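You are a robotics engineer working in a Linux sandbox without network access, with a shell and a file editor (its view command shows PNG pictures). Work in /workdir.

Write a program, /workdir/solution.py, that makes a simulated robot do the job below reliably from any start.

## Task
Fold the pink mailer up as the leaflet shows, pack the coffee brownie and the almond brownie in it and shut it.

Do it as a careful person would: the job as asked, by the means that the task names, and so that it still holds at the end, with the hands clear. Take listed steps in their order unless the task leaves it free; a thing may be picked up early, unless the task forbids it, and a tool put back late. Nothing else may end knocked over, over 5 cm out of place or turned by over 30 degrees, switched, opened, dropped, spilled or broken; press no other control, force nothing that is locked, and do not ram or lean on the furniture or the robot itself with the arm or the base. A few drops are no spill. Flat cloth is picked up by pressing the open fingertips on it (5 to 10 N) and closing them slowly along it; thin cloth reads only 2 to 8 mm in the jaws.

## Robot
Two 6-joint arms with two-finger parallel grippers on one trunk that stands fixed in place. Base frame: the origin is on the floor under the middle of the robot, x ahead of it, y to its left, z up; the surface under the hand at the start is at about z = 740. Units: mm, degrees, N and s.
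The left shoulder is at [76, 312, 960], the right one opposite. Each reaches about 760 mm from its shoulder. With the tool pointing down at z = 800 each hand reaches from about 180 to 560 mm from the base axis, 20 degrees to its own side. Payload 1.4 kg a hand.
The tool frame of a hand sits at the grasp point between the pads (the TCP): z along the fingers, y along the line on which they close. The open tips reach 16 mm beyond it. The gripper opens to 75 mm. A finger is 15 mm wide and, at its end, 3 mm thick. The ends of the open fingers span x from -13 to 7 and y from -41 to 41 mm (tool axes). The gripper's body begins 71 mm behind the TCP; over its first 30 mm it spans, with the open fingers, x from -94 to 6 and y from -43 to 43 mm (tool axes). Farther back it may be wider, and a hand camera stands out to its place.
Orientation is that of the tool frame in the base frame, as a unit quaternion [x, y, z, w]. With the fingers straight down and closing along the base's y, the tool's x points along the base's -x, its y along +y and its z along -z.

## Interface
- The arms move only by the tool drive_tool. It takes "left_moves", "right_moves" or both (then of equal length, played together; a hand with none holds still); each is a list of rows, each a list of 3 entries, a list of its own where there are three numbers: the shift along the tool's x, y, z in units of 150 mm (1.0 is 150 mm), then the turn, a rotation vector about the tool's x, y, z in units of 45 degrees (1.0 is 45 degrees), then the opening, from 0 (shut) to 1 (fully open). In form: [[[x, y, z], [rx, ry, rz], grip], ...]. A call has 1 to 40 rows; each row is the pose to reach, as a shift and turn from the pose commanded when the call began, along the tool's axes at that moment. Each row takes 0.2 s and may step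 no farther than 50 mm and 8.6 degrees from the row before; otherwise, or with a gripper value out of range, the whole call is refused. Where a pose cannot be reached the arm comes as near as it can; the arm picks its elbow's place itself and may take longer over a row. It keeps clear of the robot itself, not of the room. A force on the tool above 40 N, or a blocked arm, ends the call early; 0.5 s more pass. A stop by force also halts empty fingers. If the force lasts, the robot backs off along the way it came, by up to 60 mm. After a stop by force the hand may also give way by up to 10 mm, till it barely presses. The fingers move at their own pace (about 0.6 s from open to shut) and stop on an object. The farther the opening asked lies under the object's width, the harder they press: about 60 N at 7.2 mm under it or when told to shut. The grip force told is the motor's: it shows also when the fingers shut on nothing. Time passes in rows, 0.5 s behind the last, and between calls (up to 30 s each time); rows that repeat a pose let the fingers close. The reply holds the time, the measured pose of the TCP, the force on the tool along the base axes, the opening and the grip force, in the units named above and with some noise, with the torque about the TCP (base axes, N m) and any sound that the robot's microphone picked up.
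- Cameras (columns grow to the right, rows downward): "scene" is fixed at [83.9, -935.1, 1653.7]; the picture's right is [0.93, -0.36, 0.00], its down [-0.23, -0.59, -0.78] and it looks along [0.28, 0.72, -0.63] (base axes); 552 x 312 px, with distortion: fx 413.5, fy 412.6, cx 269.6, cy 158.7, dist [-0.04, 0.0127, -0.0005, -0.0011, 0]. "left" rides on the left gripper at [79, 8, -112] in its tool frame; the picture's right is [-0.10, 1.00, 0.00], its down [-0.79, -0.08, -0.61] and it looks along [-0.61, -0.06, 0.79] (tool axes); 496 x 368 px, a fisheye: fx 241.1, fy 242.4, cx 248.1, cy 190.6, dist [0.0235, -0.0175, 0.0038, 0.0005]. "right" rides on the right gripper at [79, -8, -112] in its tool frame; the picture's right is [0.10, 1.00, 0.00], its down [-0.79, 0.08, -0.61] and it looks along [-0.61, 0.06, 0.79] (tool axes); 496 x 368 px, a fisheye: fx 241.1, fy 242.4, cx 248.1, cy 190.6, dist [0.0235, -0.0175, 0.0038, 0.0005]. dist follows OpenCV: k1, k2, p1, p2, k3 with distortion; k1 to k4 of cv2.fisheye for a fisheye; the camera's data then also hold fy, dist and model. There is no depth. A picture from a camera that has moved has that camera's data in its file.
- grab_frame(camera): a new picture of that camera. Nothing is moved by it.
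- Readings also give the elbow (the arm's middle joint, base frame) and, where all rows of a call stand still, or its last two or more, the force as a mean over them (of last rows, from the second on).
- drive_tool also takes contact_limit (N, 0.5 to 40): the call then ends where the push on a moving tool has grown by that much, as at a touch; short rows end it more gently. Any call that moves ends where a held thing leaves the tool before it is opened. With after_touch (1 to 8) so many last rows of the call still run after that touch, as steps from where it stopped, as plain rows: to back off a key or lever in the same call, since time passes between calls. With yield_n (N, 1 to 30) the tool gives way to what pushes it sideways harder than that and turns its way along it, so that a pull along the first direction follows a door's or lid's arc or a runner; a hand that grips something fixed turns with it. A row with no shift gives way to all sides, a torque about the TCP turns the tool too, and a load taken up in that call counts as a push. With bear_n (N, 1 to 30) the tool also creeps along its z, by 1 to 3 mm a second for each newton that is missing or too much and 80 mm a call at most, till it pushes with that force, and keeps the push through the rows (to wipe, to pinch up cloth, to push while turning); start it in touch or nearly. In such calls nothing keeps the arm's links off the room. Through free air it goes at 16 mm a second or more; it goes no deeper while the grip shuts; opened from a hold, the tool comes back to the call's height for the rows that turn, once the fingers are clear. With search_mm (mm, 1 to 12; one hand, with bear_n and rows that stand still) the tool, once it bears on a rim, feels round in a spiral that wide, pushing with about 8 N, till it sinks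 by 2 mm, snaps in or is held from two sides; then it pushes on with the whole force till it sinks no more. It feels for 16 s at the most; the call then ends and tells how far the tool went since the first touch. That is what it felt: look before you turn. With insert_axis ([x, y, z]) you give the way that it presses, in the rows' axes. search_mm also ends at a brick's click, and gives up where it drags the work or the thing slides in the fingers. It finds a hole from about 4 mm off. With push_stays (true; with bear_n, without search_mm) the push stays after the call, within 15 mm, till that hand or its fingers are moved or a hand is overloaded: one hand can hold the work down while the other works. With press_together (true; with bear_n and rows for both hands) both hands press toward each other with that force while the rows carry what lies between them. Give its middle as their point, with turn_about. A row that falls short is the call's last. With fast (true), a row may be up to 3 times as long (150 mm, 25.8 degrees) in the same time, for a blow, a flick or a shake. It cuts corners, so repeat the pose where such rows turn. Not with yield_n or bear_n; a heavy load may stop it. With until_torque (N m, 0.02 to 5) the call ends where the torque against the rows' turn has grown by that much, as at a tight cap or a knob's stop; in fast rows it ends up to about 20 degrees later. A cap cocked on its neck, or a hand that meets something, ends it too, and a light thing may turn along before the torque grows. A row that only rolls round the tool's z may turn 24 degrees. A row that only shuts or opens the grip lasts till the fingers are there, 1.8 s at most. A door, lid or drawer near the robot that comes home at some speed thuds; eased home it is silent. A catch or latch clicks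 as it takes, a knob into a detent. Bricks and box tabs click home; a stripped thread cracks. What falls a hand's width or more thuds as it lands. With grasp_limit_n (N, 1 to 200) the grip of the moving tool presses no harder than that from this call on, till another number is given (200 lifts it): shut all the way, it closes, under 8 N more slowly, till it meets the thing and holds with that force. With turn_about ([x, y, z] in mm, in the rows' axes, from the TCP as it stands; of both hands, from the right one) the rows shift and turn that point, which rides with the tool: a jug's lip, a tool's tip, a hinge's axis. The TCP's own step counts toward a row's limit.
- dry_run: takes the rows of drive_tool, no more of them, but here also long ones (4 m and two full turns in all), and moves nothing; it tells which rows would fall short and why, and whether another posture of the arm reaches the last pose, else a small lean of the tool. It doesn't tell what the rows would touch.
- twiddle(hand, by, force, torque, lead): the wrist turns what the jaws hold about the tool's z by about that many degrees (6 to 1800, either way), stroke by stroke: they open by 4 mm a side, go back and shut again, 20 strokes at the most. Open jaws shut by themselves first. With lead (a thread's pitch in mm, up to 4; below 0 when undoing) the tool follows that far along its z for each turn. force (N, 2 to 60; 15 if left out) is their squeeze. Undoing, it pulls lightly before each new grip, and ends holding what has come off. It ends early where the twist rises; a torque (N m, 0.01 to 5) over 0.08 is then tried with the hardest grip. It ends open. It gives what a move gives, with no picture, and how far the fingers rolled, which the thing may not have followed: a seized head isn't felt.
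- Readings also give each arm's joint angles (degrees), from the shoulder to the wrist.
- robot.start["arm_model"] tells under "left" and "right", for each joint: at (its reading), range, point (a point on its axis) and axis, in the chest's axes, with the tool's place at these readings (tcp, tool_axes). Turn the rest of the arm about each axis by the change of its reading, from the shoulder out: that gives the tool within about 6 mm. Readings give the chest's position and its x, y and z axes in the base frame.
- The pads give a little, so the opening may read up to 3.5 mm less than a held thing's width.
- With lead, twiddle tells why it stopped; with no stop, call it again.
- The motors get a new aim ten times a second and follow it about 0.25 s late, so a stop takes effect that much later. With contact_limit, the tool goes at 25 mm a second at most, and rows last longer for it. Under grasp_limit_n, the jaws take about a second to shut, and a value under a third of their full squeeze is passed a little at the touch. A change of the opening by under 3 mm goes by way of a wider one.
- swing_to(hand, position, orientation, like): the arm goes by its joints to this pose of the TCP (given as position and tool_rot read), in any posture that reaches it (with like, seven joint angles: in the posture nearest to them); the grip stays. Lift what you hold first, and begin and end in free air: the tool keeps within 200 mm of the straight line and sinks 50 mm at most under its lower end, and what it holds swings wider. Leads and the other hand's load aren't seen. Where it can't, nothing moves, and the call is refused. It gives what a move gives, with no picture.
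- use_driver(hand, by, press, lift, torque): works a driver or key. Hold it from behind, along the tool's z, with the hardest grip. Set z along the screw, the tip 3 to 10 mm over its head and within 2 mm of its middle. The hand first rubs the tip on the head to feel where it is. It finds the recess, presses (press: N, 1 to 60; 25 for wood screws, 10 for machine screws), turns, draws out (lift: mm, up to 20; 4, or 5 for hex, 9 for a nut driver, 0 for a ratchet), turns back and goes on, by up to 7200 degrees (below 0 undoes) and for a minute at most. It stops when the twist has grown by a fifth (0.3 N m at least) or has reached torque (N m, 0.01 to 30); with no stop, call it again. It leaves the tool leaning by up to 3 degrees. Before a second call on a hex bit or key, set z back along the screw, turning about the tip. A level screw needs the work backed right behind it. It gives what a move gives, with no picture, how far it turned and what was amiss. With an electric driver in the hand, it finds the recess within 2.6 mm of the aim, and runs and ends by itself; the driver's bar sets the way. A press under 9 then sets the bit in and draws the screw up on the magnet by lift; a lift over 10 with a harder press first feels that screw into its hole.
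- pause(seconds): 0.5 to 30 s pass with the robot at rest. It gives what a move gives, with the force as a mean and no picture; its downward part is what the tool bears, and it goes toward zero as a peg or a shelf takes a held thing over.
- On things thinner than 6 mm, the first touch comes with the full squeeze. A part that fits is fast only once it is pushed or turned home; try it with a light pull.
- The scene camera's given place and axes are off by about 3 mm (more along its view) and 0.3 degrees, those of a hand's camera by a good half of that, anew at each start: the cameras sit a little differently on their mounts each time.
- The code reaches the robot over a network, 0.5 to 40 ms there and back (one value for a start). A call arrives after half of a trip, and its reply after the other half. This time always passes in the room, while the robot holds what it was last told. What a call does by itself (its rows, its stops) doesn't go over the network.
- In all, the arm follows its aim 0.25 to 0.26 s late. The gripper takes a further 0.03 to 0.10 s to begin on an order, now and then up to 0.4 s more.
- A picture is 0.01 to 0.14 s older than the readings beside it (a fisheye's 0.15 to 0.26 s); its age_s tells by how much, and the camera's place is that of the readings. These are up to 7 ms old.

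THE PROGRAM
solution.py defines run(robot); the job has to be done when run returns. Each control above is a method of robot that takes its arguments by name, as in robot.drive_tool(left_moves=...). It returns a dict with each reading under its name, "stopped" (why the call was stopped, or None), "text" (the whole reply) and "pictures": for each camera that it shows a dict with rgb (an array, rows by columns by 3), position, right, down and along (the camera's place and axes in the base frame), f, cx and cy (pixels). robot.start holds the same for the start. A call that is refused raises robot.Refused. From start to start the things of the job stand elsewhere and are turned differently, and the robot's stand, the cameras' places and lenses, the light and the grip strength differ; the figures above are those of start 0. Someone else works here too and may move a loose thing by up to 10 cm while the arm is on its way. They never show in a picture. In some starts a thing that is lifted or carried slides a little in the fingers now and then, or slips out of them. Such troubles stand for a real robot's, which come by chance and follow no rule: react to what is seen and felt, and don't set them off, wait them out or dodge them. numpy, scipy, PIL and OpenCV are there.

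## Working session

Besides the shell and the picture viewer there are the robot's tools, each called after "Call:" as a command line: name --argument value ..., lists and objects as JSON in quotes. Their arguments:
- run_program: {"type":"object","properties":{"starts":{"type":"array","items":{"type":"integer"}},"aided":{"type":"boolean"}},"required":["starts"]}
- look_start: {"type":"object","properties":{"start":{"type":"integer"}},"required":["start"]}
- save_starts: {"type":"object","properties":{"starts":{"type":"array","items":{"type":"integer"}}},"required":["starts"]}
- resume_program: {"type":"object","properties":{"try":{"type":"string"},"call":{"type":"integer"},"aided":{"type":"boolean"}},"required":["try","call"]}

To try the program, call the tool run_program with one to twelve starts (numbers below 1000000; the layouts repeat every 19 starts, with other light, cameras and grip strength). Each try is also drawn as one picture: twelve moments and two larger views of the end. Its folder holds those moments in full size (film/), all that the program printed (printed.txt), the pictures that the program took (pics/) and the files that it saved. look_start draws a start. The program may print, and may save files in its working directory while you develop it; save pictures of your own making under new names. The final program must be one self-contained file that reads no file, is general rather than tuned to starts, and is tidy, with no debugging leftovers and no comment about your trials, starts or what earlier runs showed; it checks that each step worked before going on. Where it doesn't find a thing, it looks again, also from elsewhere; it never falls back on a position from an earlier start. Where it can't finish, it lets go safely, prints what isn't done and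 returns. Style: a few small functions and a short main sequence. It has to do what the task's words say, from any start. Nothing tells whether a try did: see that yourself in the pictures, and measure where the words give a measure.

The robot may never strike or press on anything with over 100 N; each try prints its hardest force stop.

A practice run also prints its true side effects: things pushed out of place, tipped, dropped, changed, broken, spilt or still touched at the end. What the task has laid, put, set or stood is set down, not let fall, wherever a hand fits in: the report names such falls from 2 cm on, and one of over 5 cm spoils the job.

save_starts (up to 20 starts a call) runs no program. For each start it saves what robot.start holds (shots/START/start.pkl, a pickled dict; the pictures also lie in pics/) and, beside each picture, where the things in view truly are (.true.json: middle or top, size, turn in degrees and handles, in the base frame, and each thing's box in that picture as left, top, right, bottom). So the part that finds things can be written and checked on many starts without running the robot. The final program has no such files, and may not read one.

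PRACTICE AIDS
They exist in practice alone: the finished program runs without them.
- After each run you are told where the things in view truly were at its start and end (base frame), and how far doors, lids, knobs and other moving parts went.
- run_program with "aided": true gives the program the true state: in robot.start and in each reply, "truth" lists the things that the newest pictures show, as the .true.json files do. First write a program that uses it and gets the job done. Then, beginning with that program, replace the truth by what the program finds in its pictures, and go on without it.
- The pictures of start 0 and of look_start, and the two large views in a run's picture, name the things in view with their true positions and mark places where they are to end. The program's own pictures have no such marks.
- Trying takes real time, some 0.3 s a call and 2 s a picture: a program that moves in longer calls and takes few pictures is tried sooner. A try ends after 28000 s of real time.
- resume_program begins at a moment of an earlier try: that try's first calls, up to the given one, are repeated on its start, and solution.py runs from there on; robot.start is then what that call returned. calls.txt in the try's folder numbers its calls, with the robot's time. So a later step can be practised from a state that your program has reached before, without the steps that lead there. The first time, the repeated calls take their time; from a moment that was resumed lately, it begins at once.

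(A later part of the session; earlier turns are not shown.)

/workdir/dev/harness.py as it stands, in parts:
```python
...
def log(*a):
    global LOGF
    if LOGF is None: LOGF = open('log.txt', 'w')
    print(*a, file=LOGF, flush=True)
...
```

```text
truly, at the start (base frame, mm): pink mailer middle [408.0, -47.0, 741.0], turned -69.0 degrees; coffee brownie middle [520.0, 332.0, 750.0], turned -178.0 degrees; pink mailer inside top [412.0, -46.0, 743.0], turned -69.0 degrees; almond brownie middle [397.0, -311.0, 750.0], turned -173.0 degrees; pink mailer right front ear middle [366.0, -194.0, 741.0], turned to -0.0 degrees (shut 90.0, open 0.0); pink mailer right outer wall middle [454.0, -169.0, 741.0], turned to 0.0 degrees (shut 90.0, open 0.0); pink mailer front wall middle [321.0, -80.0, 741.0], turned to 0.0 degrees (shut 90.0, open 0.0); pink mailer right wall top middle [467.0, -201.0, 741.0], turned to 0.0 degrees (shut 90.0, open 0.0); pink mailer right inner wall middle [479.0, -233.0, 741.0], turned to 0.0 degrees (shut 90.0, open 0.0); pink mailer right back ear middle [537.0, -129.0, 741.0], turned to 0.0 degrees (shut 90.0, open 0.0); pink mailer back wall middle [495.0, -14.0, 741.0], turned to -0.0 degrees (shut 90.0, open 0.0); pink mailer left front ear middle [278.0, 35.0, 741.0], turned to -0.0 degrees (shut 90.0, open 0.0); pink mailer left outer wall middle [361.0, 74.0, 741.0], turned to 0.0 degrees (shut 90.0, open 0.0); pink mailer right lid wing middle [620.0, -84.0, 741.0], turned to 0.0 degrees (shut 90.0, open 0.0); pink mailer left wall top middle [349.0, 107.0, 741.0], turned to 0.0 degrees (shut 90.0, open 0.0); pink mailer left back ear middle [450.0, 100.0, 741.0], turned to 0.0 degrees (shut 90.0, open 0.0)
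truly, at the end (base frame, mm): pink mailer middle [454.0, 8.0, 741.0], turned -93.0 degrees; coffee brownie middle [487.0, -13.0, 773.0], turned 90.0 degrees; pink mailer inside top [458.0, 8.0, 743.0], turned -93.0 degrees; almond brownie middle [475.0, 5.0, 753.0], turned -95.0 degrees; pink mailer right lid wing middle [523.0, -106.0, 865.0], turned to 1.0 degrees (shut 90.0, open 0.0); pink mailer left lid wing middle [536.0, 114.0, 865.0], turned to 0.0 degrees (shut 90.0, open 0.0); pink mailer left wall top middle [460.0, 103.0, 805.0], turned to 87.1 degrees (shut 90.0, open 0.0); pink mailer right wall top middle [449.0, -87.0, 805.0], turned to 84.4 degrees (shut 90.0, open 0.0); pink mailer left front ear middle [423.0, 105.0, 774.0], turned to 89.5 degrees (shut 90.0, open 0.0); pink mailer left outer wall middle [460.0, 107.0, 773.0], turned to 89.5 degrees (shut 90.0, open 0.0); pink mailer right back ear middle [486.0, -89.0, 774.0], turned to 89.5 degrees (shut 90.0, open 0.0); pink mailer left inner wall middle [460.0, 100.0, 774.0], turned to 92.3 degrees (shut 90.0, open 0.0); pink mailer right outer wall middle [449.0, -90.0, 773.0], turned to 89.5 degrees (shut 90.0, open 0.0); pink mailer right inner wall middle [449.0, -83.0, 774.0], turned to 94.9 degrees (shut 90.0, open 0.0); pink mailer tuck flap middle [541.0, 3.0, 951.0], turned to -0.8 degrees (shut 90.0, open 0.0); pink mailer left back ear middle [497.0, 101.0, 774.0], turned to 89.5 degrees (shut 90.0, open 0.0)
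truly, parts that move: pink mailer right front ear turns from 90 (shut) to 0 (open) degrees: -0 at the start, -5.9 to 167.5 on the way, 89.5 at the end; pink mailer right outer wall turns from 90 (shut) to 0 (open) degrees: 0 at the start, -0.1 to 90.4 on the way, 89.5 at the end; pink mailer front wall turns from 90 (shut) to 0 (open) degrees: 0 at the start, 0 to 137.9 on the way, 84.3 at the end; pink mailer right wall top turns from 90 (shut) to 0 (open) degrees: 0 at the start, -2 to 84.4 on the way, 84.4 at the end; pink mailer right inner wall turns from 90 (shut) to 0 (open) degrees: 0 at the start, 0 to 110.6 on the way, 94.9 at the end; pink mailer right back ear turns from 90 (shut) to 0 (open) degrees: 0 at the start, -0.8 to 153.6 on the way, 89.5 at the end; pink mailer back wall turns from 90 (shut) to 0 (open) degrees: -0 at the start, -0 to 126 on the way, 84.2 at the end; pink mailer left front ear turns from 90 (shut) to 0 (open) degrees: -0 at the start, -5.9 to 165.4 on the way, 89.5 at the end
NotDone('the coffee brownie was not found')

start 6: the program ran to its end; ended at 967 s after 455 calls; force stops 0; side effects: none; picture: runs/048_start6/film.png
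truly, at the start (base frame, mm): pink mailer middle [459.0, 5.0, 741.0], turned -90.0 degrees; coffee brownie middle [455.0, 380.0, 750.0], turned -159.0 degrees; pink mailer inside top [463.0, 5.0, 743.0], turned -90.0 degrees; almond brownie middle [607.0, -328.0, 750.0], turned -67.0 degrees; pink mailer left front ear middle [368.0, 128.0, 741.0], turned to -0.0 degrees (shut 90.0, open 0.0); pink mailer left inner wall middle [460.0, 204.0, 741.0], turned to 0.0 degrees (shut 90.0, open 0.0); pink mailer left wall top middle [460.0, 170.0, 741.0], turned to 0.0 degrees (shut 90.0, open 0.0); pink mailer left outer wall middle [459.0, 135.0, 741.0], turned to 0.0 degrees (shut 90.0, open 0.0); pink mailer front wall middle [366.0, 6.0, 741.0], turned to 0.0 degrees (shut 90.0, open 0.0); pink mailer left back ear middle [551.0, 127.0, 741.0], turned to 0.0 degrees (shut 90.0, open 0.0); pink mailer back wall middle [552.0, 5.0, 741.0], turned to -0.0 degrees (shut 90.0, open 0.0); pink mailer right front ear middle [366.0, -117.0, 741.0], turned to -0.0 degrees (shut 90.0, open 0.0); pink mailer left lid wing middle [645.0, 115.0, 741.0], turned to 0.0 degrees (shut 90.0, open 0.0); pink mailer right outer wall middle [458.0, -125.0, 741.0], turned to 0.0 degrees (shut 90.0, open 0.0); pink mailer right inner wall middle [458.0, -194.0, 741.0], turned to 0.0 degrees (shut 90.0, open 0.0); pink mailer lid middle [643.0, 4.0, 741.0], turned to -0.0 degrees (shut 90.0, open 0.0)
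truly, at the end (base frame, mm): pink mailer middle [445.0, -168.0, 741.0], turned -88.0 degrees; coffee brownie middle [372.0, 437.0, 750.0], turned 179.0 degrees; pink mailer inside top [449.0, -168.0, 743.0], turned -88.0 degrees; almond brownie middle [365.0, -445.0, 750.0], turned 0.0 degrees; pink mailer right lid wing middle [523.0, -276.0, 865.0], turned to 0.9 degrees (shut 90.0, open 0.0); pink mailer tuck flap middle [530.0, -165.0, 951.0], turned to -0.9 degrees (shut 90.0, open 0.0); pink mailer right wall top middle [448.0, -263.0, 805.0], turned to 82.3 degrees (shut 90.0, open 0.0); pink mailer lid middle [520.0, -166.0, 864.0], turned to -0.3 degrees (shut 90.0, open 0.0); pink mailer right inner wall middle [448.0, -260.0, 774.0], turned to 97.0 degrees (shut 90.0, open 0.0); pink mailer right outer wall middle [448.0, -267.0, 773.0], turned to 89.6 degrees (shut 90.0, open 0.0); pink mailer front wall middle [384.0, -170.0, 773.0], turned to 90.9 degrees (shut 90.0, open 0.0); pink mailer left inner wall middle [438.0, 12.0, 771.0], turned to 62.8 degrees (shut 90.0, open 0.0); pink mailer back wall middle [509.0, -166.0, 773.0], turned to 83.9 degrees (shut 90.0, open 0.0); pink mailer left lid wing middle [516.0, -55.0, 865.0], turned to 0.0 degrees (shut 90.0, open 0.0); pink mailer left front ear middle [407.0, -70.0, 771.0], turned to 81.1 degrees (shut 90.0, open 0.0); pink mailer left back ear middle [480.0, -62.0, 774.0], turned to 67.9 degrees (shut 90.0, open 0.0)
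truly, parts that move: pink mailer left front ear turns from 90 (shut) to 0 (open) degrees: -0 at the start, -12.4 to 170.7 on the way, 81.1 at the end; pink mailer left inner wall turns from 90 (shut) to 0 (open) degrees: 0 at the start, 0 to 92.3 on the way, 62.8 at the end; pink mailer left wall top turns from 90 (shut) to 0 (open) degrees: 0 at the start, -0.8 to 7.1 on the way, 4.4 at the end; pink mailer left outer wall turns from 90 (shut) to 0 (open) degrees: 0 at the start, -2.2 to 0.8 on the way, 0.1 at the end; pink mailer front wall turns from 90 (shut) to 0 (open) degrees: 0 at the start, 0 to 141 on the way, 90.9 at the end; pink mailer left back ear turns from 90 (shut) to 0 (open) degrees: 0 at the start, 0 to 150.5 on the way, 67.9 at the end; pink mailer back wall turns from 90 (shut) to 0 (open) degrees: -0 at the start, -0 to 125.6 on the way, 83.9 at the end; pink mailer right front ear turns from 90 (shut) to 0 (open) degrees: -0 at the start, -12.4 to 172 on the way, 89.6 at the end
NotDone('the left side wall did not click home')

start 9: the program ran to its end; ended at 497 s after 291 calls; force stops 0; side effects: none; picture: runs/048_start9/film.png
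truly, at the start (base frame, mm): pink mailer middle [249.0, 32.0, 741.0], turned -97.0 degrees; coffee brownie middle [300.0, 433.0, 750.0], turned 175.0 degrees; pink mailer inside top [253.0, 32.0, 743.0], turned -97.0 degrees; almond brownie middle [431.0, -300.0, 750.0], turned 26.0 degrees; pink mailer left back ear middle [354.0, 143.0, 741.0], turned to 0.0 degrees (shut 90.0, open 0.0); pink mailer left inner wall middle [272.0, 230.0, 741.0], turned to 0.0 degrees (shut 90.0, open 0.0); pink mailer left wall top middle [268.0, 196.0, 741.0], turned to 0.0 degrees (shut 90.0, open 0.0); pink mailer left outer wall middle [264.0, 162.0, 741.0], turned to 0.0 degrees (shut 90.0, open 0.0); pink mailer right outer wall middle [234.0, -97.0, 741.0], turned to 0.0 degrees (shut 90.0, open 0.0); pink mailer right back ear middle [326.0, -100.0, 741.0], turned to 0.0 degrees (shut 90.0, open 0.0); pink mailer right wall top middle [230.0, -131.0, 741.0], turned to 0.0 degrees (shut 90.0, open 0.0); pink mailer back wall middle [342.0, 22.0, 741.0], turned to -0.0 degrees (shut 90.0, open 0.0); pink mailer right inner wall middle [226.0, -165.0, 741.0], turned to 0.0 degrees (shut 90.0, open 0.0); pink mailer left lid wing middle [446.0, 121.0, 741.0], turned to 0.0 degrees (shut 90.0, open 0.0); pink mailer right front ear middle [144.0, -79.0, 741.0], turned to -0.0 degrees (shut 90.0, open 0.0); pink mailer front wall middle [157.0, 43.0, 741.0], turned to 0.0 degrees (shut 90.0, open 0.0)
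truly, at the end (base frame, mm): pink mailer middle [291.0, -3.0, 742.0], turned -60.0 degrees; coffee brownie middle [386.0, 443.0, 750.0], turned 179.0 degrees; pink mailer inside top [294.0, 0.0, 743.0], turned -60.0 degrees; almond brownie middle [380.0, -447.0, 750.0], turned -1.0 degrees; pink mailer left back ear middle [308.0, 149.0, 742.0], turned to 0.0 degrees (shut 90.0, open 0.0); pink mailer right front ear middle [274.0, -154.0, 742.0], turned to 0.0 degrees (shut 90.0, open 0.0); pink mailer right inner wall middle [392.0, -174.0, 742.0], turned to 0.0 degrees (shut 90.0, open 0.0); pink mailer right wall top middle [374.0, -145.0, 742.0], turned to 0.6 degrees (shut 90.0, open 0.0); pink mailer left lid wing middle [395.0, 187.0, 742.0], turned to 0.1 degrees (shut 90.0, open 0.0); pink mailer right outer wall middle [357.0, -115.0, 742.0], turned to 0.0 degrees (shut 90.0, open 0.0); pink mailer left wall top middle [208.0, 140.0, 742.0], turned to 0.2 degrees (shut 90.0, open 0.0); pink mailer left outer wall middle [225.0, 110.0, 742.0], turned to 0.0 degrees (shut 90.0, open 0.0); pink mailer left inner wall middle [190.0, 169.0, 742.0], turned to -0.0 degrees (shut 90.0, open 0.0); pink mailer back wall middle [371.0, 45.0, 742.0], turned to -0.0 degrees (shut 90.0, open 0.0); pink mailer lid middle [450.0, 91.0, 742.0], turned to 0.0 degrees (shut 90.0, open 0.0); pink mailer right back ear middle [432.0, -62.0, 742.0], turned to 0.1 degrees (shut 90.0, open 0.0)
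truly, parts that move: pink mailer left back ear turns from 90 (shut) to 0 (open) degrees: 0 at the start, 0 to 0.1 on the way, 0 at the end; pink mailer left inner wall turns from 90 (shut) to 0 (open) degrees: 0 at the start, 0 to 0 on the way, -0 at the end; pink mailer left wall top turns from 90 (shut) to 0 (open) degrees: 0 at the start, 0 to 0.2 on the way, 0.2 at the end; pink mailer left outer wall turns from 90 (shut) to 0 (open) degrees: 0 at the start, 0 to 0 on the way, 0 at the end; pink mailer right outer wall turns from 90 (shut) to 0 (open) degrees: 0 at the start, -0.1 to 0 on the way, 0 at the end; pink mailer right back ear turns from 90 (shut) to 0 (open) degrees: 0 at the start, -0.2 to 1.1 on the way, 0.1 at the end; pink mailer right wall top turns from 90 (shut) to 0 (open) degrees: 0 at the start, 0 to 1.3 on the way, 0.6 at the end; pink mailer back wall turns from 90 (shut) to 0 (open) degrees: -0 at the start, -0.5 to 0.1 on the way, -0 at the end
NotDone('the mailer could not be slid into place')

start 12: the program ran to its end; ended at 519 s after 297 calls; force stops 0; side effects: none; picture: runs/048_start12/film.png
truly, at the start (base frame, mm): pink mailer middle [337.0, -119.0, 741.0], turned -9.0 degrees; coffee brownie middle [323.0, 410.0, 750.0], turned -45.0 degrees; pink mailer inside top [338.0, -115.0, 743.0], turned -9.0 degrees; almond brownie middle [318.0, -401.0, 750.0], turned 97.0 degrees; pink mailer front wall middle [323.0, -211.0, 741.0], turned to 0.0 degrees (shut 90.0, open 0.0); pink mailer left front ear middle [202.0, -190.0, 741.0], turned to -0.0 degrees (shut 90.0, open 0.0); pink mailer right front ear middle [444.0, -229.0, 741.0], turned to -0.0 degrees (shut 90.0, open 0.0); pink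 mailer left outer wall middle [209.0, -99.0, 741.0], turned to 0.0 degrees (shut 90.0, open 0.0); pink mailer right outer wall middle [466.0, -140.0, 741.0], turned to 0.0 degrees (shut 90.0, open 0.0); pink mailer left wall top middle [175.0, -93.0, 741.0], turned to 0.0 degrees (shut 90.0, open 0.0); pink mailer right wall top middle [500.0, -145.0, 741.0], turned to 0.0 degrees (shut 90.0, open 0.0); pink mailer back wall middle [352.0, -27.0, 741.0], turned to -0.0 degrees (shut 90.0, open 0.0); pink mailer left inner wall middle [141.0, -88.0, 741.0], turned to 0.0 degrees (shut 90.0, open 0.0); pink mailer right inner wall middle [534.0, -151.0, 741.0], turned to 0.0 degrees (shut 90.0, open 0.0); pink mailer left back ear middle [231.0, -9.0, 741.0], turned to 0.0 degrees (shut 90.0, open 0.0); pink mailer right back ear middle [473.0, -48.0, 741.0], turned to 0.0 degrees (shut 90.0, open 0.0)
truly, at the end (base frame, mm): pink mailer middle [294.0, -12.0, 742.0], turned -87.0 degrees; coffee brownie middle [372.0, 433.0, 750.0], turned -1.0 degrees; pink mailer inside top [298.0, -12.0, 743.0], turned -87.0 degrees; almond brownie middle [375.0, -458.0, 750.0], turned 180.0 degrees; pink mailer right inner wall middle [305.0, -211.0, 742.0], turned to 0.0 degrees (shut 90.0, open 0.0); pink mailer right wall top middle [303.0, -177.0, 742.0], turned to 0.5 degrees (shut 90.0, open 0.0); pink mailer left inner wall middle [282.0, 186.0, 742.0], turned to 0.0 degrees (shut 90.0, open 0.0); pink mailer right outer wall middle [301.0, -142.0, 741.0], turned to -0.0 degrees (shut 90.0, open 0.0); pink mailer left wall top middle [284.0, 152.0, 742.0], turned to 0.2 degrees (shut 90.0, open 0.0); pink mailer left back ear middle [376.0, 115.0, 752.0], turned to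 0.2 degrees (shut 90.0, open 0.0); pink mailer right back ear middle [390.0, -129.0, 753.0], turned to 0.6 degrees (shut 90.0, open 0.0); pink mailer left outer wall middle [286.0, 117.0, 741.0], turned to -0.0 degrees (shut 90.0, open 0.0); pink mailer left lid wing middle [465.0, 108.0, 785.0], turned to 0.2 degrees (shut 90.0, open 0.0); pink mailer right front ear middle [209.0, -140.0, 742.0], turned to 0.3 degrees (shut 90.0, open 0.0); pink mailer right lid wing middle [477.0, -112.0, 785.0], turned to 0.5 degrees (shut 90.0, open 0.0); pink mailer left front ear middle [195.0, 105.0, 742.0], turned to 0.1 degrees (shut 90.0, open 0.0)
truly, parts that move: pink mailer front wall turns from 90 (shut) to 0 (open) degrees: 0 at the start, 0 to 0.1 on the way, 0.1 at the end; pink mailer left front ear turns from 90 (shut) to 0 (open) degrees: -0 at the start, -0 to 0.1 on the way, 0.1 at the end; pink mailer right front ear turns from 90 (shut) to 0 (open) degrees: -0 at the start, -0 to 0.4 on the way, 0.3 at the end; pink mailer left outer wall turns from 90 (shut) to 0 (open) degrees: 0 at the start, 0 to 0 on the way, -0 at the end; pink mailer right outer wall turns from 90 (shut) to 0 (open) degrees: 0 at the start, -0.4 to 0.2 on the way, -0 at the end; pink mailer left wall top turns from 90 (shut) to 0 (open) degrees: 0 at the start, 0 to 0.2 on the way, 0.2 at the end; pink mailer right wall top turns from 90 (shut) to 0 (open) degrees: 0 at the start, 0 to 0.6 on the way, 0.5 at the end; pink mailer back wall turns from 90 (shut) to 0 (open) degrees: -0 at the start, -0.1 to 61.9 on the way, 21 at the end
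NotDone('the mailer could not be slid into place')

start 13: the program ran to its end; ended at 342 s after 206 calls; force stops 0; side effects: none; picture: runs/048_start13/film.png
truly, at the start (base frame, mm): pink mailer middle [454.0, 100.0, 741.0], turned -154.0 degrees; coffee brownie middle [322.0, 466.0, 750.0], turned 129.0 degrees; pink mailer inside top [456.0, 96.0, 743.0], turned -154.0 degrees; almond brownie middle [392.0, -272.0, 750.0], turned -20.0 degrees; pink mailer front wall middle [413.0, 183.0, 741.0], turned to 0.0 degrees (shut 90.0, open 0.0); pink mailer right inner wall middle [275.0, 12.0, 741.0], turned to 0.0 degrees (shut 90.0, open 0.0); pink mailer right wall top middle [306.0, 27.0, 741.0], turned to 0.0 degrees (shut 90.0, open 0.0); pink mailer right front ear middle [304.0, 128.0, 741.0], turned to -0.0 degrees (shut 90.0, open 0.0); pink mailer right back ear middle [385.0, -37.0, 741.0], turned to 0.0 degrees (shut 90.0, open 0.0); pink mailer right outer wall middle [337.0, 42.0, 741.0], turned to 0.0 degrees (shut 90.0, open 0.0); pink mailer left front ear middle [523.0, 236.0, 741.0], turned to -0.0 degrees (shut 90.0, open 0.0); pink mailer right lid wing middle [437.0, -115.0, 741.0], turned to 0.0 degrees (shut 90.0, open 0.0); pink mailer left outer wall middle [571.0, 157.0, 741.0], turned to 0.0 degrees (shut 90.0, open 0.0); pink mailer back wall middle [495.0, 16.0, 741.0], turned to -0.0 degrees (shut 90.0, open 0.0); pink mailer left wall top middle [602.0, 173.0, 741.0], turned to 0.0 degrees (shut 90.0, open 0.0); pink mailer lid middle [536.0, -66.0, 741.0], turned to -0.0 degrees (shut 90.0, open 0.0)
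truly, at the end (base frame, mm): pink mailer middle [410.0, 5.0, 742.0], turned -100.0 degrees; coffee brownie middle [322.0, 466.0, 750.0], turned 129.0 degrees; pink mailer inside top [414.0, 4.0, 743.0], turned -100.0 degrees; almond brownie middle [387.0, -441.0, 750.0], turned 0.0 degrees; pink mailer right inner wall middle [375.0, -191.0, 742.0], turned to -0.0 degrees (shut 90.0, open 0.0); pink mailer right wall top middle [381.0, -157.0, 742.0], turned to 0.2 degrees (shut 90.0, open 0.0); pink mailer left inner wall middle [445.0, 201.0, 742.0], turned to -0.0 degrees (shut 90.0, open 0.0); pink mailer left wall top middle [439.0, 167.0, 742.0], turned to 0.1 degrees (shut 90.0, open 0.0); pink mailer right outer wall middle [387.0, -123.0, 741.0], turned to -0.0 degrees (shut 90.0, open 0.0); pink mailer left outer wall middle [432.0, 133.0, 741.0], turned to -0.0 degrees (shut 90.0, open 0.0); pink mailer left front ear middle [341.0, 142.0, 742.0], turned to 0.1 degrees (shut 90.0, open 0.0); pink mailer right back ear middle [478.0, -132.0, 742.0], turned to 0.0 degrees (shut 90.0, open 0.0); pink mailer right front ear middle [298.0, -99.0, 742.0], turned to 0.0 degrees (shut 90.0, open 0.0); pink mailer left back ear middle [521.0, 109.0, 742.0], turned to 0.1 degrees (shut 90.0, open 0.0); pink mailer right lid wing middle [573.0, -136.0, 742.0], turned to 0.1 degrees (shut 90.0, open 0.0); pink mailer front wall middle [318.0, 21.0, 742.0], turned to 0.0 degrees (shut 90.0, open 0.0)
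truly, parts that move: pink mailer front wall turns from 90 (shut) to 0 (open) degrees: 0 at the start, 0 to 0 on the way, 0 at the end; pink mailer right inner wall turns from 90 (shut) to 0 (open) degrees: 0 at the start, 0 to 0 on the way, -0 at the end; pink mailer right wall top turns from 90 (shut) to 0 (open) degrees: 0 at the start, 0 to 0.2 on the way, 0.2 at the end; pink mailer right front ear turns from 90 (shut) to 0 (open) degrees: -0 at the start, -0 to -0 on the way, 0 at the end; pink mailer right back ear turns from 90 (shut) to 0 (open) degrees: 0 at the start, 0 to 0 on the way, 0 at the end; pink mailer right outer wall turns from 90 (shut) to 0 (open) degrees: 0 at the start, 0 to 0 on the way, -0 at the end; pink mailer left front ear turns from 90 (shut) to 0 (open) degrees: -0 at the start, -0 to 0.1 on the way, 0.1 at the end; pink mailer right lid wing turns from 90 (shut) to 0 (open) degrees: 0 at the start, 0 to 0.1 on the way, 0.1 at the end
NotDone('the mailer could not be slid into place')

start 14: the program ran to its end; ended at 992 s after 494 calls; force stops 0; side effects: coffee brownie was let fall 4 cm into its place; picture: runs/048_start14/film.png
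truly, at the start (base frame, mm): pink mailer middle [475.0, 228.0, 741.0], turned 143.0 degrees; coffee brownie middle [444.0, 541.0, 750.0], turned 91.0 degrees; pink mailer inside top [472.0, 224.0, 743.0], turned 143.0 degrees; almond brownie middle [480.0, -241.0, 750.0], turned 124.0 degrees; pink mailer right inner wall middle [316.0, 348.0, 741.0], turned to 0.0 degrees (shut 90.0, open 0.0); pink mailer right wall top middle [343.0, 327.0, 741.0], turned to 0.0 degrees (shut 90.0, open 0.0); pink mailer right outer wall middle [371.0, 306.0, 741.0], turned to 0.0 degrees (shut 90.0, open 0.0); pink mailer right back ear middle [322.0, 228.0, 741.0], turned to 0.0 degrees (shut 90.0, open 0.0); pink mailer right front ear middle [433.0, 375.0, 741.0], turned to -0.0 degrees (shut 90.0, open 0.0); pink mailer right lid wing middle [275.0, 146.0, 741.0], turned to 0.0 degrees (shut 90.0, open 0.0); pink mailer back wall middle [419.0, 153.0, 741.0], turned to -0.0 degrees (shut 90.0, open 0.0); pink mailer front wall middle [531.0, 301.0, 741.0], turned to 0.0 degrees (shut 90.0, open 0.0); pink mailer lid middle [363.0, 80.0, 741.0], turned to 0.0 degrees (shut 90.0, open 0.0); pink mailer tuck flap middle [310.0, 11.0, 741.0], turned to -0.0 degrees (shut 90.0, open 0.0); pink mailer left outer wall middle [578.0, 149.0, 741.0], turned to 0.0 degrees (shut 90.0, open 0.0); pink mailer left back ear middle [517.0, 81.0, 741.0], turned to 0.0 degrees (shut 90.0, open 0.0)
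truly, at the end (base frame, mm): pink mailer middle [459.0, 0.0, 741.0], turned -95.0 degrees; coffee brownie middle [500.0, -13.0, 773.0], turned -95.0 degrees; pink mailer inside top [463.0, 0.0, 743.0], turned -95.0 degrees; almond brownie middle [478.0, -6.0, 753.0], turned -97.0 degrees; pink mailer right lid wing middle [525.0, -116.0, 865.0], turned to 1.0 degrees (shut 90.0, open 0.0); pink mailer right wall top middle [451.0, -95.0, 805.0], turned to 89.9 degrees (shut 90.0, open 0.0); pink mailer left wall top middle [468.0, 95.0, 805.0], turned to 89.6 degrees (shut 90.0, open 0.0); pink mailer left lid wing middle [544.0, 104.0, 865.0], turned to -1.2 degrees (shut 90.0, open 0.0); pink mailer left front ear middle [431.0, 98.0, 774.0], turned to 89.5 degrees (shut 90.0, open 0.0); pink mailer right back ear middle [488.0, -98.0, 774.0], turned to 89.5 degrees (shut 90.0, open 0.0); pink mailer right outer wall middle [451.0, -98.0, 773.0], turned to 89.5 degrees (shut 90.0, open 0.0); pink mailer tuck flap middle [545.0, -7.0, 951.0], turned to 0.5 degrees (shut 90.0, open 0.0); pink mailer left outer wall middle [468.0, 98.0, 773.0], turned to 89.5 degrees (shut 90.0, open 0.0); pink mailer right inner wall middle [452.0, -91.0, 774.0], turned to 89.5 degrees (shut 90.0, open 0.0); pink mailer left inner wall middle [467.0, 91.0, 774.0], turned to 89.8 degrees (shut 90.0, open 0.0); pink mailer right front ear middle [415.0, -92.0, 774.0], turned to 89.5 degrees (shut 90.0, open 0.0)
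truly, parts that move: pink mailer right inner wall turns from 90 (shut) to 0 (open) degrees: 0 at the start, 0 to 111.2 on the way, 89.5 at the end; pink mailer right wall top turns from 90 (shut) to 0 (open) degrees: 0 at the start, -2.6 to 89.9 on the way, 89.9 at the end; pink mailer right outer wall turns from 90 (shut) to 0 (open) degrees: 0 at the start, -0.3 to 90.4 on the way, 89.5 at the end; pink mailer right back ear turns from 90 (shut) to 0 (open) degrees: 0 at the start, -0.4 to 160.3 on the way, 89.5 at the end; pink mailer right front ear turns from 90 (shut) to 0 (open) degrees: -0 at the start, -12.3 to 172 on the way, 89.5 at the end; pink mailer right lid wing turns from 90 (shut) to 0 (open) degrees: 0 at the start, 0 to 1.4 on the way, 1 at the end; pink mailer back wall turns from 90 (shut) to 0 (open) degrees: -0 at the start, -0 to 122.5 on the way, 84.4 at the end; pink mailer front wall turns from 90 (shut) to 0 (open) degrees: 0 at the start, 0 to 140.9 on the way, 84.5 at the end
NotDone('the coffee brownie was not found')

start 16: the program ran to its end; ended at 295 s after 134 calls; force stops 0; side effects: none; picture: runs/048_start16/film.png
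truly, at the start (base frame, mm): pink mailer middle [463.0, 158.0, 741.0], turned -84.0 degrees; coffee brownie middle [456.0, 499.0, 750.0], turned 53.0 degrees; pink mailer inside top [467.0, 158.0, 743.0], turned -84.0 degrees; almond brownie middle [698.0, -103.0, 750.0], turned 130.0 degrees; pink mailer left front ear middle [360.0, 270.0, 741.0], turned to -0.0 degrees (shut 90.0, open 0.0); pink mailer left inner wall middle [443.0, 356.0, 741.0], turned to 0.0 degrees (shut 90.0, open 0.0); pink mailer left wall top middle [447.0, 322.0, 741.0], turned to 0.0 degrees (shut 90.0, open 0.0); pink mailer left outer wall middle [450.0, 287.0, 741.0], turned to 0.0 degrees (shut 90.0, open 0.0); pink mailer front wall middle [371.0, 149.0, 741.0], turned to 0.0 degrees (shut 90.0, open 0.0); pink mailer left back ear middle [542.0, 289.0, 741.0], turned to 0.0 degrees (shut 90.0, open 0.0); pink mailer back wall middle [556.0, 167.0, 741.0], turned to -0.0 degrees (shut 90.0, open 0.0); pink mailer left lid wing middle [636.0, 286.0, 741.0], turned to 0.0 degrees (shut 90.0, open 0.0); pink mailer right front ear middle [384.0, 27.0, 741.0], turned to -0.0 degrees (shut 90.0, open 0.0); pink mailer right outer wall middle [476.0, 28.0, 741.0], turned to 0.0 degrees (shut 90.0, open 0.0); pink mailer lid middle [647.0, 176.0, 741.0], turned to -0.0 degrees (shut 90.0, open 0.0); pink mailer right wall top middle [479.0, -6.0, 741.0], turned to 0.0 degrees (shut 90.0, open 0.0)
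truly, at the end (base frame, mm): pink mailer middle [463.0, 158.0, 741.0], turned -84.0 degrees; coffee brownie middle [456.0, 499.0, 750.0], turned 53.0 degrees; pink mailer inside top [467.0, 158.0, 743.0], turned -84.0 degrees; almond brownie middle [678.0, -120.0, 760.0], turned 130.0 degrees; pink mailer right inner wall middle [483.0, -40.0, 741.0], turned to 0.0 degrees (shut 90.0, open 0.0); pink mailer right wall top middle [479.0, -6.0, 741.0], turned to 0.0 degrees (shut 90.0, open 0.0); pink mailer right outer wall middle [476.0, 28.0, 741.0], turned to 0.0 degrees (shut 90.0, open 0.0); pink mailer right back ear middle [566.0, 45.0, 741.0], turned to 0.0 degrees (shut 90.0, open 0.0); pink mailer right front ear middle [384.0, 27.0, 741.0], turned to -0.0 degrees (shut 90.0, open 0.0); pink mailer right lid wing middle [658.0, 66.0, 741.0], turned to 0.0 degrees (shut 90.0, open 0.0)
truly, parts that move: pink mailer left front ear turns from 90 (shut) to 0 (open) degrees: -0 at the start, -0 to -0 on the way, -0 at the end; pink mailer left inner wall turns from 90 (shut) to 0 (open) degrees: 0 at the start, 0 to 0 on the way, 0 at the end; pink mailer left wall top turns from 90 (shut) to 0 (open) degrees: 0 at the start, 0 to 0 on the way, 0 at the end; pink mailer left outer wall turns from 90 (shut) to 0 (open) degrees: 0 at the start, 0 to 0 on the way, 0 at the end; pink mailer front wall turns from 90 (shut) to 0 (open) degrees: 0 at the start, 0 to 0 on the way, 0 at the end; pink mailer left back ear turns from 90 (shut) to 0 (open) degrees: 0 at the start, 0 to 0 on the way, 0 at the end; pink mailer back wall turns from 90 (shut) to 0 (open) degrees: -0 at the start, -0 to -0 on the way, -0 at the end; pink mailer left lid wing turns from 90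 (shut) to 0 (open) degrees: 0 at the start, 0 to 0 on the way, 0 at the end
NotDone('the almond brownie could not be moved out of the way')
```

```bash
cd /workdir; tail -qn1 runs/048*/log.txt | tr '\n' ' '
grep -n "slid\|fit\|check" runs/048_start13/log.txt | cut -c1-170 | tail -22
```

```text
wall 1586 sim 1133.3 wall 1485 sim 1034.1 wall 726 sim 518.5 wall 491 sim 341.7 wall 1371 sim 991.7 wall 389 sim 295.4 wall 800 sim 577.1 wall 1378 sim 990.0 wall 1308 sim 967.4 wall 700 sim 496.6 9:== checkpoint clear_table call 81 t=148.1
17:#109 fit 0.94 0.1s true(452,96,-154) err(-0.3,-0.6,-0.3) 
18:== checkpoint begin_back call 109 t=198.2
19:#113 slid:  | l tip(86,-44,2) off(-9,-1,1) F(4,2,-7) g0 | r tip(83,181,3) off(16,2,2) F(-6,1,-11) g0
20:#119 fit 0.94 0.1s true(409,12,-110) err(0.5,-2.0,-0.1) 
21:#123 slid:  | l tip(-90,-46,2) off(-10,7,1) F(4,-2,-6) g0 | r tip(117,52,3) off(11,-13,2) F(-3,5,-11) g0
22:#130 fit 0.93 0.1s true(408,2,-101) err(-0.2,-2.3,-0.0) 
23:#135 slid:  | l tip(-108,-19,2) off(-4,11,1) F(2,-3,-6) g0 | r tip(116,20,3) off(10,-16,2) F(-3,6,-11) g0
24:#141 fit 0.92 0.1s true(408,2,-101) err(0.1,-1.3,-0.0) 
25:#145 slid:  | l tip(-112,-21,2) off(-10,9,1) F(3,-3,-6) g0 | r tip(117,21,4) off(12,-13,2) F(-3,5,-11) g0
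26:#151 fit 0.93 0.1s true(408,1,-100) err(-0.2,-1.5,-0.2) 
27:#157 slid:  | r tip(113,19,4) off(5,-13,3) F(-2,5,-10) g0
28:#163 fit 0.93 0.1s true(408,1,-100) err(-0.7,-1.8,-0.2) 
29:#167 slid:  | r tip(115,20,3) off(8,-12,2) F(-2,5,-10) g0
30:#174 fit 0.92 0.1s true(408,1,-100) err(-0.3,-1.4,-0.2) 
31:#178 slid: 
32:#185 fit 0.93 0.1s true(408,1,-100) err(-0.1,-2.0,-0.2) 
33:#189 slid:  | r tip(115,19,4) off(9,-15,3) F(-2,6,-11) g0
34:#196 fit 0.93 0.1s true(408,1,-100) err(-0.2,-1.7,-0.2) 
35:#200 slid: 
36:#206 fit 0.93 0.1s true(408,1,-100) err(-0.7,-2.0,-0.2) 
37:FAILED NotDone('the mailer could not be slid into place') @ bring:896<begin_back:1368<steps:1568
```

```bash
cd /workdir; cat > dev/sec.sh <<'EOF'
#!/bin/bash
# sec.sh run_start tag [width] [lines]: one section of a log
awk -v t="$2" '/^== checkpoint/{on=($3==t)} on' /workdir/runs/$1/log.txt | sed 's/; the commanded pose is now the measured one//; s/the held thing left the tool/unheld/' | cut -c1-${3:-200} | head -${4:-60}
EOF
chmod +x dev/sec.sh; dev/sec.sh 048_start0 raise_sides 190 34; dev/sec.sh 048_start6 raise_sides 190 24
```

```text
== checkpoint raise_sides call 417 t=827.6
#423 landed: Rfe=90 Rbe=82 | l tip(-108,78,64) off(-1,3,-2) F(-1,-1,-5) g62 | r tip(98,-63,69) off(0,1,3) F(-1,1,-8) g0
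#424 squared:  | l tip(-112,25,58) off(-5,-5,2) F(4,1,-15) g62 | r tip(98,-31,62) off(0,-4,4) F(-2,3,-14) g0
#426 pressed:  | l tip(-113,-10,57) off(-5,-8,1) F(4,3,-23) g50 | r tip(169,-20,115) off(1,7,8) F(-2,0,-3) g0
#433 rolled:  | l tip(-112,-10,58) off(-5,-9,1) F(4,3,-24) g48 | r tip(82,44,53) off(-8,20,29) F(-4,5,-13) g22
#435 rim 7 14 0:  | l tip(-112,-8,57) off(-5,-7,1) F(4,3,-23) g48 | r tip(84,-24,93) off(-11,18,27) F(-1,4,-27) g20
  #438 STOPPED stopped in row 11 (right hand): the arm was blocked @ press_rim:3<lock_side:11<raise_side:7
  #439 STOPPED stopped in row 3 (right hand): unheld @ press_rim:3<lock_side:11<raise_side:7
  #440 STOPPED stopped in row 4 (right hand): unheld @ press_rim:3<lock_side:11<raise_side:7
  #441 STOPPED stopped in row 12 (right hand): unheld @ press_rim:3<lock_side:11<raise_side:7
  #442 STOPPED stopped in row 5 (right hand): the arm was blocked (hand on something outside); the commanded pose is now the  @ press_rim:3<lock_side:11<raise_side:7
#443 rim 10.2 28 -3:  | l tip(-156,-12,119) off(0,0,0) F(0,0,0) g48 | r tip(95,-40,64) off(0,2,-3) F(1,-3,-24) g10
#444 rim 7 14 -3:  | r tip(93,-35,71) off(-3,7,5) F(0,-2,-14) g9
  #445 t=895.5 ['heard: click, click'] @ press_rim:3<lock_side:11<raise_side:7
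#445 rim 10.2 28 -6:  | r tip(93,-39,64) off(-3,3,-2) F(1,-3,-23) g12
#446 rim 7 14 -6:  | r tip(89,-34,70) off(-6,8,4) F(2,-3,-12) g11
#450 fit 0.92 0.2s true(447,0,-88) err(2.2,3.8,1.9) F=84[88] B=84 Rfe=90 Rbe=90 Ro=90 Rr=80[90] Ri=101[90] Lfe=90 Lbe=67
#457 rolled: F=84 B=84 Lid=-2 Rbe=90 Ro=90 Rr=80 Ri=101 box=446,-6,-88,0 | l tip(-83,11,14) off(6,-13,-10) F(0,1,-1) g16 | r tip(95,-47,70) off(2,11,4) F(-1,-5,-12) g10
#459 rim 7 14 0:  | l tip(-100,-53,65) off(-4,-11,-1) F(2,6,-20) g7
#460 rim 10.2 27 0:  | l tip(-102,-57,57) off(-7,-15,-9) F(2,5,-29) g10
#461 rim 7 14 0:  | l tip(-100,-52,64) off(-4,-10,-2) F(2,5,-19) g7
#462 rim 10.2 27 -3:  | l tip(-102,-56,58) off(-6,-14,-8) F(1,5,-29) g10
#463 rim 7 14 -3:  | l tip(-99,-51,65) off(-3,-9,-1) F(2,5,-18) g7
#464 rim 10.2 28 -3:  | l tip(-102,-55,57) off(-6,-13,-9) F(1,4,-29) g10
#465 rim 7 14 -3:  | l tip(-99,-50,64) off(-3,-8,-1) F(2,4,-18) g8
#466 rim 10.2 28 -6:  | l tip(-102,-55,58) off(-6,-13,-8) F(1,4,-29) g10 | r tip(95,-45,70) off(2,13,4) F(-1,-6,-11) g10
#467 rim 7 14 -6:  | l tip(-99,-50,65) off(-3,-8,-1) F(1,4,-17) g8
#468 rim 10.2 30 0:  | l tip(-101,-54,60) off(-6,-11,-5) F(2,5,-33) g10
#469 rim 7 14 0:  | l tip(-99,-50,64) off(-4,-8,-2) F(2,5,-18) g6
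#470 rim 10.2 30 -3:  | l tip(-102,-54,57) off(-6,-13,-10) F(1,3,-30) g11
#471 rim 7 14 -3:  | l tip(-98,-49,64) off(-3,-7,-1) F(1,4,-17) g9
#472 free:  | l tip(-97,-64,157) off(-1,-2,2) F(1,2,-2) g34
#479 fit 0.83 0.5s true(436,-12,-88) err(0.7,2.1,0.8) Rfe=90 Rbe=90 Ro=90 Rr=81[90] Ri=98[90] Lfe=75[91] Lbe=76[68] Lr=43[77] Li=28[60]
   SUPERVISED
== checkpoint raise_sides call 322 t=648.5
#327 landed: Rfe=90 Rbe=80 box=424,-5,-92,0 | l tip(-99,77,63) off(-1,1,-2) F(0,-1,-5) g62 | r tip(97,-63,68) off(0,2,0) F(0,0,-6) g0
#328 squared:  | l tip(-103,27,58) off(-4,-1,2) F(2,0,-13) g62 | r tip(98,-28,62) off(2,0,4) F(-3,3,-15) g0
#330 pressed:  | l tip(-103,-10,56) off(-4,-6,0) F(3,2,-23) g50 | r tip(168,-27,105) off(2,2,-1) F(0,-1,1) g0
  #334 STOPPED stopped in row 31 (right hand): unheld @ roll_side:9<raise_side:6<raise_sides:1
#335 rolled:  | l tip(-104,-12,57) off(-4,-8,1) F(3,3,-23) g48 | r tip(89,38,38) off(-1,14,14) F(-3,0,-6) g17
#337 rim 7 14 0:  | r tip(95,-43,72) off(0,-1,5) F(-2,4,-20) g9
#340 rim 10.2 27 0:  | l tip(-150,-4,117) off(-1,0,-2) F(0,0,1) g48 | r tip(98,-45,66) off(2,-3,0) F(-1,2,-30) g10
#341 rim 7 14 0:  | r tip(94,-43,71) off(-1,-1,5) F(-1,3,-20) g9
#342 rim 10.2 27 -3:  | r tip(95,-45,66) off(0,-3,0) F(0,2,-29) g11
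#343 rim 7 14 -3:  | r tip(92,-42,71) off(-3,0,5) F(0,3,-19) g9
#344 rim 10.2 28 -3:  | l tip(-149,-3,119) off(-1,1,0) F(0,0,0) g48 | r tip(94,-46,65) off(-2,-4,-1) F(0,2,-29) g11
#345 rim 7 14 -3:  | r tip(91,-40,71) off(-4,2,5) F(0,2,-17) g9
#346 rim 10.2 28 -6:  | r tip(92,-44,65) off(-4,-2,-1) F(1,1,-28) g10
#347 rim 7 14 -6:  | r tip(87,-40,72) off(-9,2,6) F(2,2,-17) g9
#348 rim 10.2 30 0:  | r tip(95,-46,64) off(0,-3,-1) F(0,1,-31) g10
#349 rim 7 14 0:  | r tip(92,-41,70) off(-4,1,4) F(0,2,-17) g9
  #350 t=726.3 ['heard: click, click'] @ press_rim:3<lock_side:11<raise_side:7
#350 rim 10.2 30 -3:  | r tip(93,-44,64) off(-4,-3,-3) F(2,0,-28) g10
#351 rim 7 14 -3:  | l tip(-149,-2,120) off(-1,2,1) F(1,0,0) g48 | r tip(88,-40,70) off(-7,2,4) F(1,1,-15) g9
#355 fit 0.87 0.3s true(437,11,-90) err(0.3,-2.8,-0.2) F=84[88] B=84 Rfe=90 Rbe=90 Ro=90 Rr=82[90] Ri=99[90] Lfe=89[85] Lbe=65[85]
#364 rolled: F=84 B=84 Rbe=90 Ro=90 Rr=82 Ri=99 Lbe=65 box=425,4,-90,0 | l tip(-81,11,13) off(8,-13,-13) F(-1,-1,2) g18 | r tip(97,-42,70) off(-6,3,4) F(1,0,-15) g9
#366 rim 7 14 0:  | l tip(-95,-48,63) off(1,-6,-3) F(0,3,-15) g7
#367 rim 10.2 27 0:  | l tip(-96,-54,56) off(0,-12,-10) F(-1,2,-25) g10
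```

```bash
cd /workdir; for s in 0 6 1 4 14; do echo "-- $s"; grep -o "Li=[^ ]*\|Ri=[^ ]*" runs/048_start$s/log.txt | uniq | head -12 | tr '\n' ' '; echo; grep "rolled" runs/048_start$s/log.txt | head -2 | sed 's/.*rolled://' | cut -c1-200;  grep -c "rim 10" runs/048_start$s/log.txt; done; dev/sec.sh 048_start1 pack_both 170 30;  dev/sec.sh 048_start14 pack_both 170 22
```

```text
-- 0
Li=15 Ri=15[7] Li=15[9] Ri=15 Ri=25 Li=15[10] Ri=25 Li=15[10] Ri=25[28] Li=16 Ri=25 Li=16[21] 
  | l tip(-112,-10,58) off(-5,-9,1) F(4,3,-24) g48 | r tip(82,44,53) off(-8,20,29) F(-4,5,-13) g22
 F=84 B=84 Lid=-2 Rbe=90 Ro=90 Rr=80 Ri=101 box=446,-6,-88,0 | l tip(-83,11,14) off(6,-13,-10) F(0,1,-1) g16 | r tip(95,-47,70) off(2,11,4) F(-1,-5,-12) g10
20
-- 6
Li=2[10] Li=2 Ri=14[10] Li=2 Ri=14 Li=2 Ri=14 Li=2[-12] Ri=14 Li=2[-20] Ri=14 Li=2[-19] 
  | l tip(-104,-12,57) off(-4,-8,1) F(3,3,-23) g48 | r tip(89,38,38) off(-1,14,14) F(-3,0,-6) g17
 F=84 B=84 Rbe=90 Ro=90 Rr=82 Ri=99 Lbe=65 box=425,4,-90,0 | l tip(-81,11,13) off(8,-13,-13) F(-1,-1,2) g18 | r tip(97,-42,70) off(-6,3,4) F(1,0,-15) g9
24
-- 1
Li=15[11] Li=15 Ri=19[14] Li=15[11] Ri=19 Li=15[11] Ri=19 Li=15[10] Ri=19 Li=15[10] Ri=19 Li=15 
  | r tip(86,37,41) off(-4,13,17) F(-3,2,-8) g18
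 F=91 B=87 Lid=-6 Rbe=90 Ro=90 Rr=83 Ri=97 Lbe=78 box=437,5,-92,0 | l tip(-84,29,30) off(5,5,6) F(2,0,-3) g18 | r tip(97,-42,69) off(-1,2,3) F(0,0,-15) g9
4
-- 4
Li=15[10] Li=15 Ri=15 Li=15[-14] Ri=15 Ri=15[10] Li=15[-15] Ri=15[7] Li=15[-18] Ri=16[-4] Li=15[-24] Ri=16 
  | l tip(-97,-4,61) off(0,-1,2) F(1,1,-21) g48 | r tip(86,42,44) off(-4,19,20) F(-3,0,-6) g18
 F=84 B=84 Rfe=90 Rbe=90 Ro=90 Rr=84 Ri=97 box=437,11,-89,0 | l tip(-85,39,48) off(5,14,23) F(4,6,-13) g18 | r tip(96,-44,67) off(-5,3,1) F(2,-2,-12) g9
6
-- 14
Li=15 Ri=15[-17] Li=15[-20] Ri=15 Ri=15[-15] Li=15[-23] Ri=15[-17] Li=15[-25] Ri=15[-26] Li=15[-26] Ri=15 Li=15 
  | r tip(85,36,40) off(-5,12,15) F(-2,0,-6) g16
 F=84 B=84 Rbe=90 Ro=90 Rr=87 Ri=94 Lbe=66 box=442,15,-89,0 | l tip(-73,36,42) off(16,11,16) F(0,0,-4) g17 | r tip(101,-44,69) off(-1,4,3) F(0,-1,-14) g9
8
== checkpoint pack_both call 392 t=807.4
#397 almond true (383,-446,750,1,0) err [-1.  -1.   0.5] mark 0.38
#400 almond true (383,-446,750,1,0) err [-1. -1. -1.] mark 0.38
#402 gripped:  | r tip(450,-26,7) off(1,0,-2) F(0,0,2) g40
#403 lifted: Rr=85 Ri=94 Lfe=90 Lbe=90 Lo=90 Lr=91 Li=88 box=443,0,-94,0 | r tip(450,-21,25) off(1,5,1) F(0,-1,1) g40
#408 down:  | r tip(4,22,12) off(4,-5,-2) F(0,1,-2) g40
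#414 fit 0.84 0.2s true(443,1,-94) err(-1.2,3.4,-1.0) Rfe=90 Rbe=90 Ro=90 Rr=85[90] Ri=94[90] Lfe=90 Lbe=90 Lo=90 Lr=91 Li=88
#419 almond true (468,-6,753,84,0) err [-1.1 -0.4  0.5] mark 0.43
#424 coffee true (380,444,750,180,0) err [1. 0. 0.] mark 0.37
#430 coffee true (380,444,750,180,0) not found mark 0.14
#435 fit 0.83 0.1s true(443,1,-94) err(0.2,4.5,-0.5) Rfe=90 Rbe=90 Ro=90 Rr=85[90] Ri=94[90] Lfe=90 Lo=90 Lr=91 Li=88
#440 coffee true (380,444,750,180,0) err [1. 0. 0.] mark 0.37
#443 coffee true (380,444,750,180,0) not found mark 0.14
#448 fit 0.82 0.1s true(443,1,-94) err(1.3,3.6,-0.5) Rfe=90 Rbe=90 Ro=90 Rr=85[90] Ri=94[90] Lfe=90 Lo=90 Lr=91 Li=88
#453 coffee true (380,444,750,180,0) err [1. 0. 0.] mark 0.37
#456 coffee true (380,444,750,180,0) err [2. 0. 0.] mark 0.14
#458 gripped:  | l tip(-439,-99,8) off(-1,0,-1) F(0,0,1) g40
#459 lifted: alm=468,-6,752,84 | l tip(-440,-97,24) off(-2,2,1) F(0,0,1) g40
  #463 t=929.7 ['the left forearm leant on something, up to 11 N'] @ pack:14<pack_both:2<steps:3
  #464 t=931.4 ['the left forearm leant on something, up to 15 N'] @ set_down:1<pack:15<pack_both:2
#464 down:  | l tip(15,32,54) off(15,52,40) F(0,-5,-13) g40
  #465 t=935.0 ['the left forearm leant on something, up to 14 N'] @ set_down:3<pack:15<pack_both:2
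#470 fit 0.83 0.2s true(445,0,-98) err(0.8,9.5,0.0) Rfe=90 Rbe=90 Ro=90 Rr=85[90] Ri=95[90] Lfe=90 Lo=90 Lr=90 Li=89
   SUPERVISED
#474 coffee true (459,-2,773,87,0) err [ 9.6 -8.9 -1. ] mark 0.17
== checkpoint pack_both call 405 t=842.5
#410 almond true (391,-437,750,-179,0) err [ 1.6 -3.6 -1. ] mark 0.39
#416 almond true (391,-437,750,-179,0) err [ 0.6 -2.6 -1. ] mark 0.34
#419 gripped:  | r tip(442,-36,8) off(-2,1,-1) F(0,0,1) g40
#420 lifted: Rr=90 Ri=89 Lbe=90 Lo=90 Lr=90 Li=90 box=451,2,-93,0 | r tip(443,-34,25) off(-1,4,1) F(0,0,1) g40
#425 down:  | r tip(3,23,12) off(2,-4,-2) F(0,1,-2) g40
#431 fit 0.76 0.2s true(448,-3,-94) err(-1.7,23.9,0.5) Rfe=90 Rbe=90 Ro=90 Rr=90 Ri=89 Lfe=90 Lbe=90 Lo=90 Lr=90 Li=90
   SUPERVISED
#435 almond true (471,-3,753,-95,0) err [ 1.   0.5 -2. ] mark 0.43
#440 coffee true (444,541,750,91,0) err [ 0.5  3.5 -1. ] mark 0.36
#443 coffee true (444,541,750,91,0) err [-0.5  5.5 -1. ] mark 0.34
#445 gripped:  | l tip(-543,-35,9) off(1,1,0) F(0,0,0) g40
#446 lifted: box=452,2,-93,0 alm=472,-4,752,-95 | l tip(-544,-34,20) off(0,3,-4) F(0,-1,3) g40
  #453 t=934.1 ['the left forearm leant on something, up to 12 N'] @ pack:14<pack_both:2<steps:3
  #454 t=935.8 ['the left forearm leant on something, up to 15 N'] @ set_down:1<pack:15<pack_both:2
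#454 down:  | l tip(16,40,65) off(16,60,51) F(1,-6,-16) g40
  #455 STOPPED stopped in row 1 (left hand): the arm was blocked (forearm on something outside); the commanded pose is now th @ set_down:3<pack:15<pack_both:2
  #455 t=936.6 ['the left forearm leant on something, up to 20 N'] @ set_down:3<pack:15<pack_both:2
#461 fit 0.75 0.2s true(455,-5,-96) err(-1.2,20.7,0.1) Rfe=90 Rbe=90 Ro=90 Rr=90 Ri=90 Lfe=90 Lo=90 Lr=90 Li=90
   SUPERVISED
#466 coffee true (500,-13,773,-95,15) not found mark 0.06
#469 coffee true (500,-13,773,-95,15) not found mark 0.05
```

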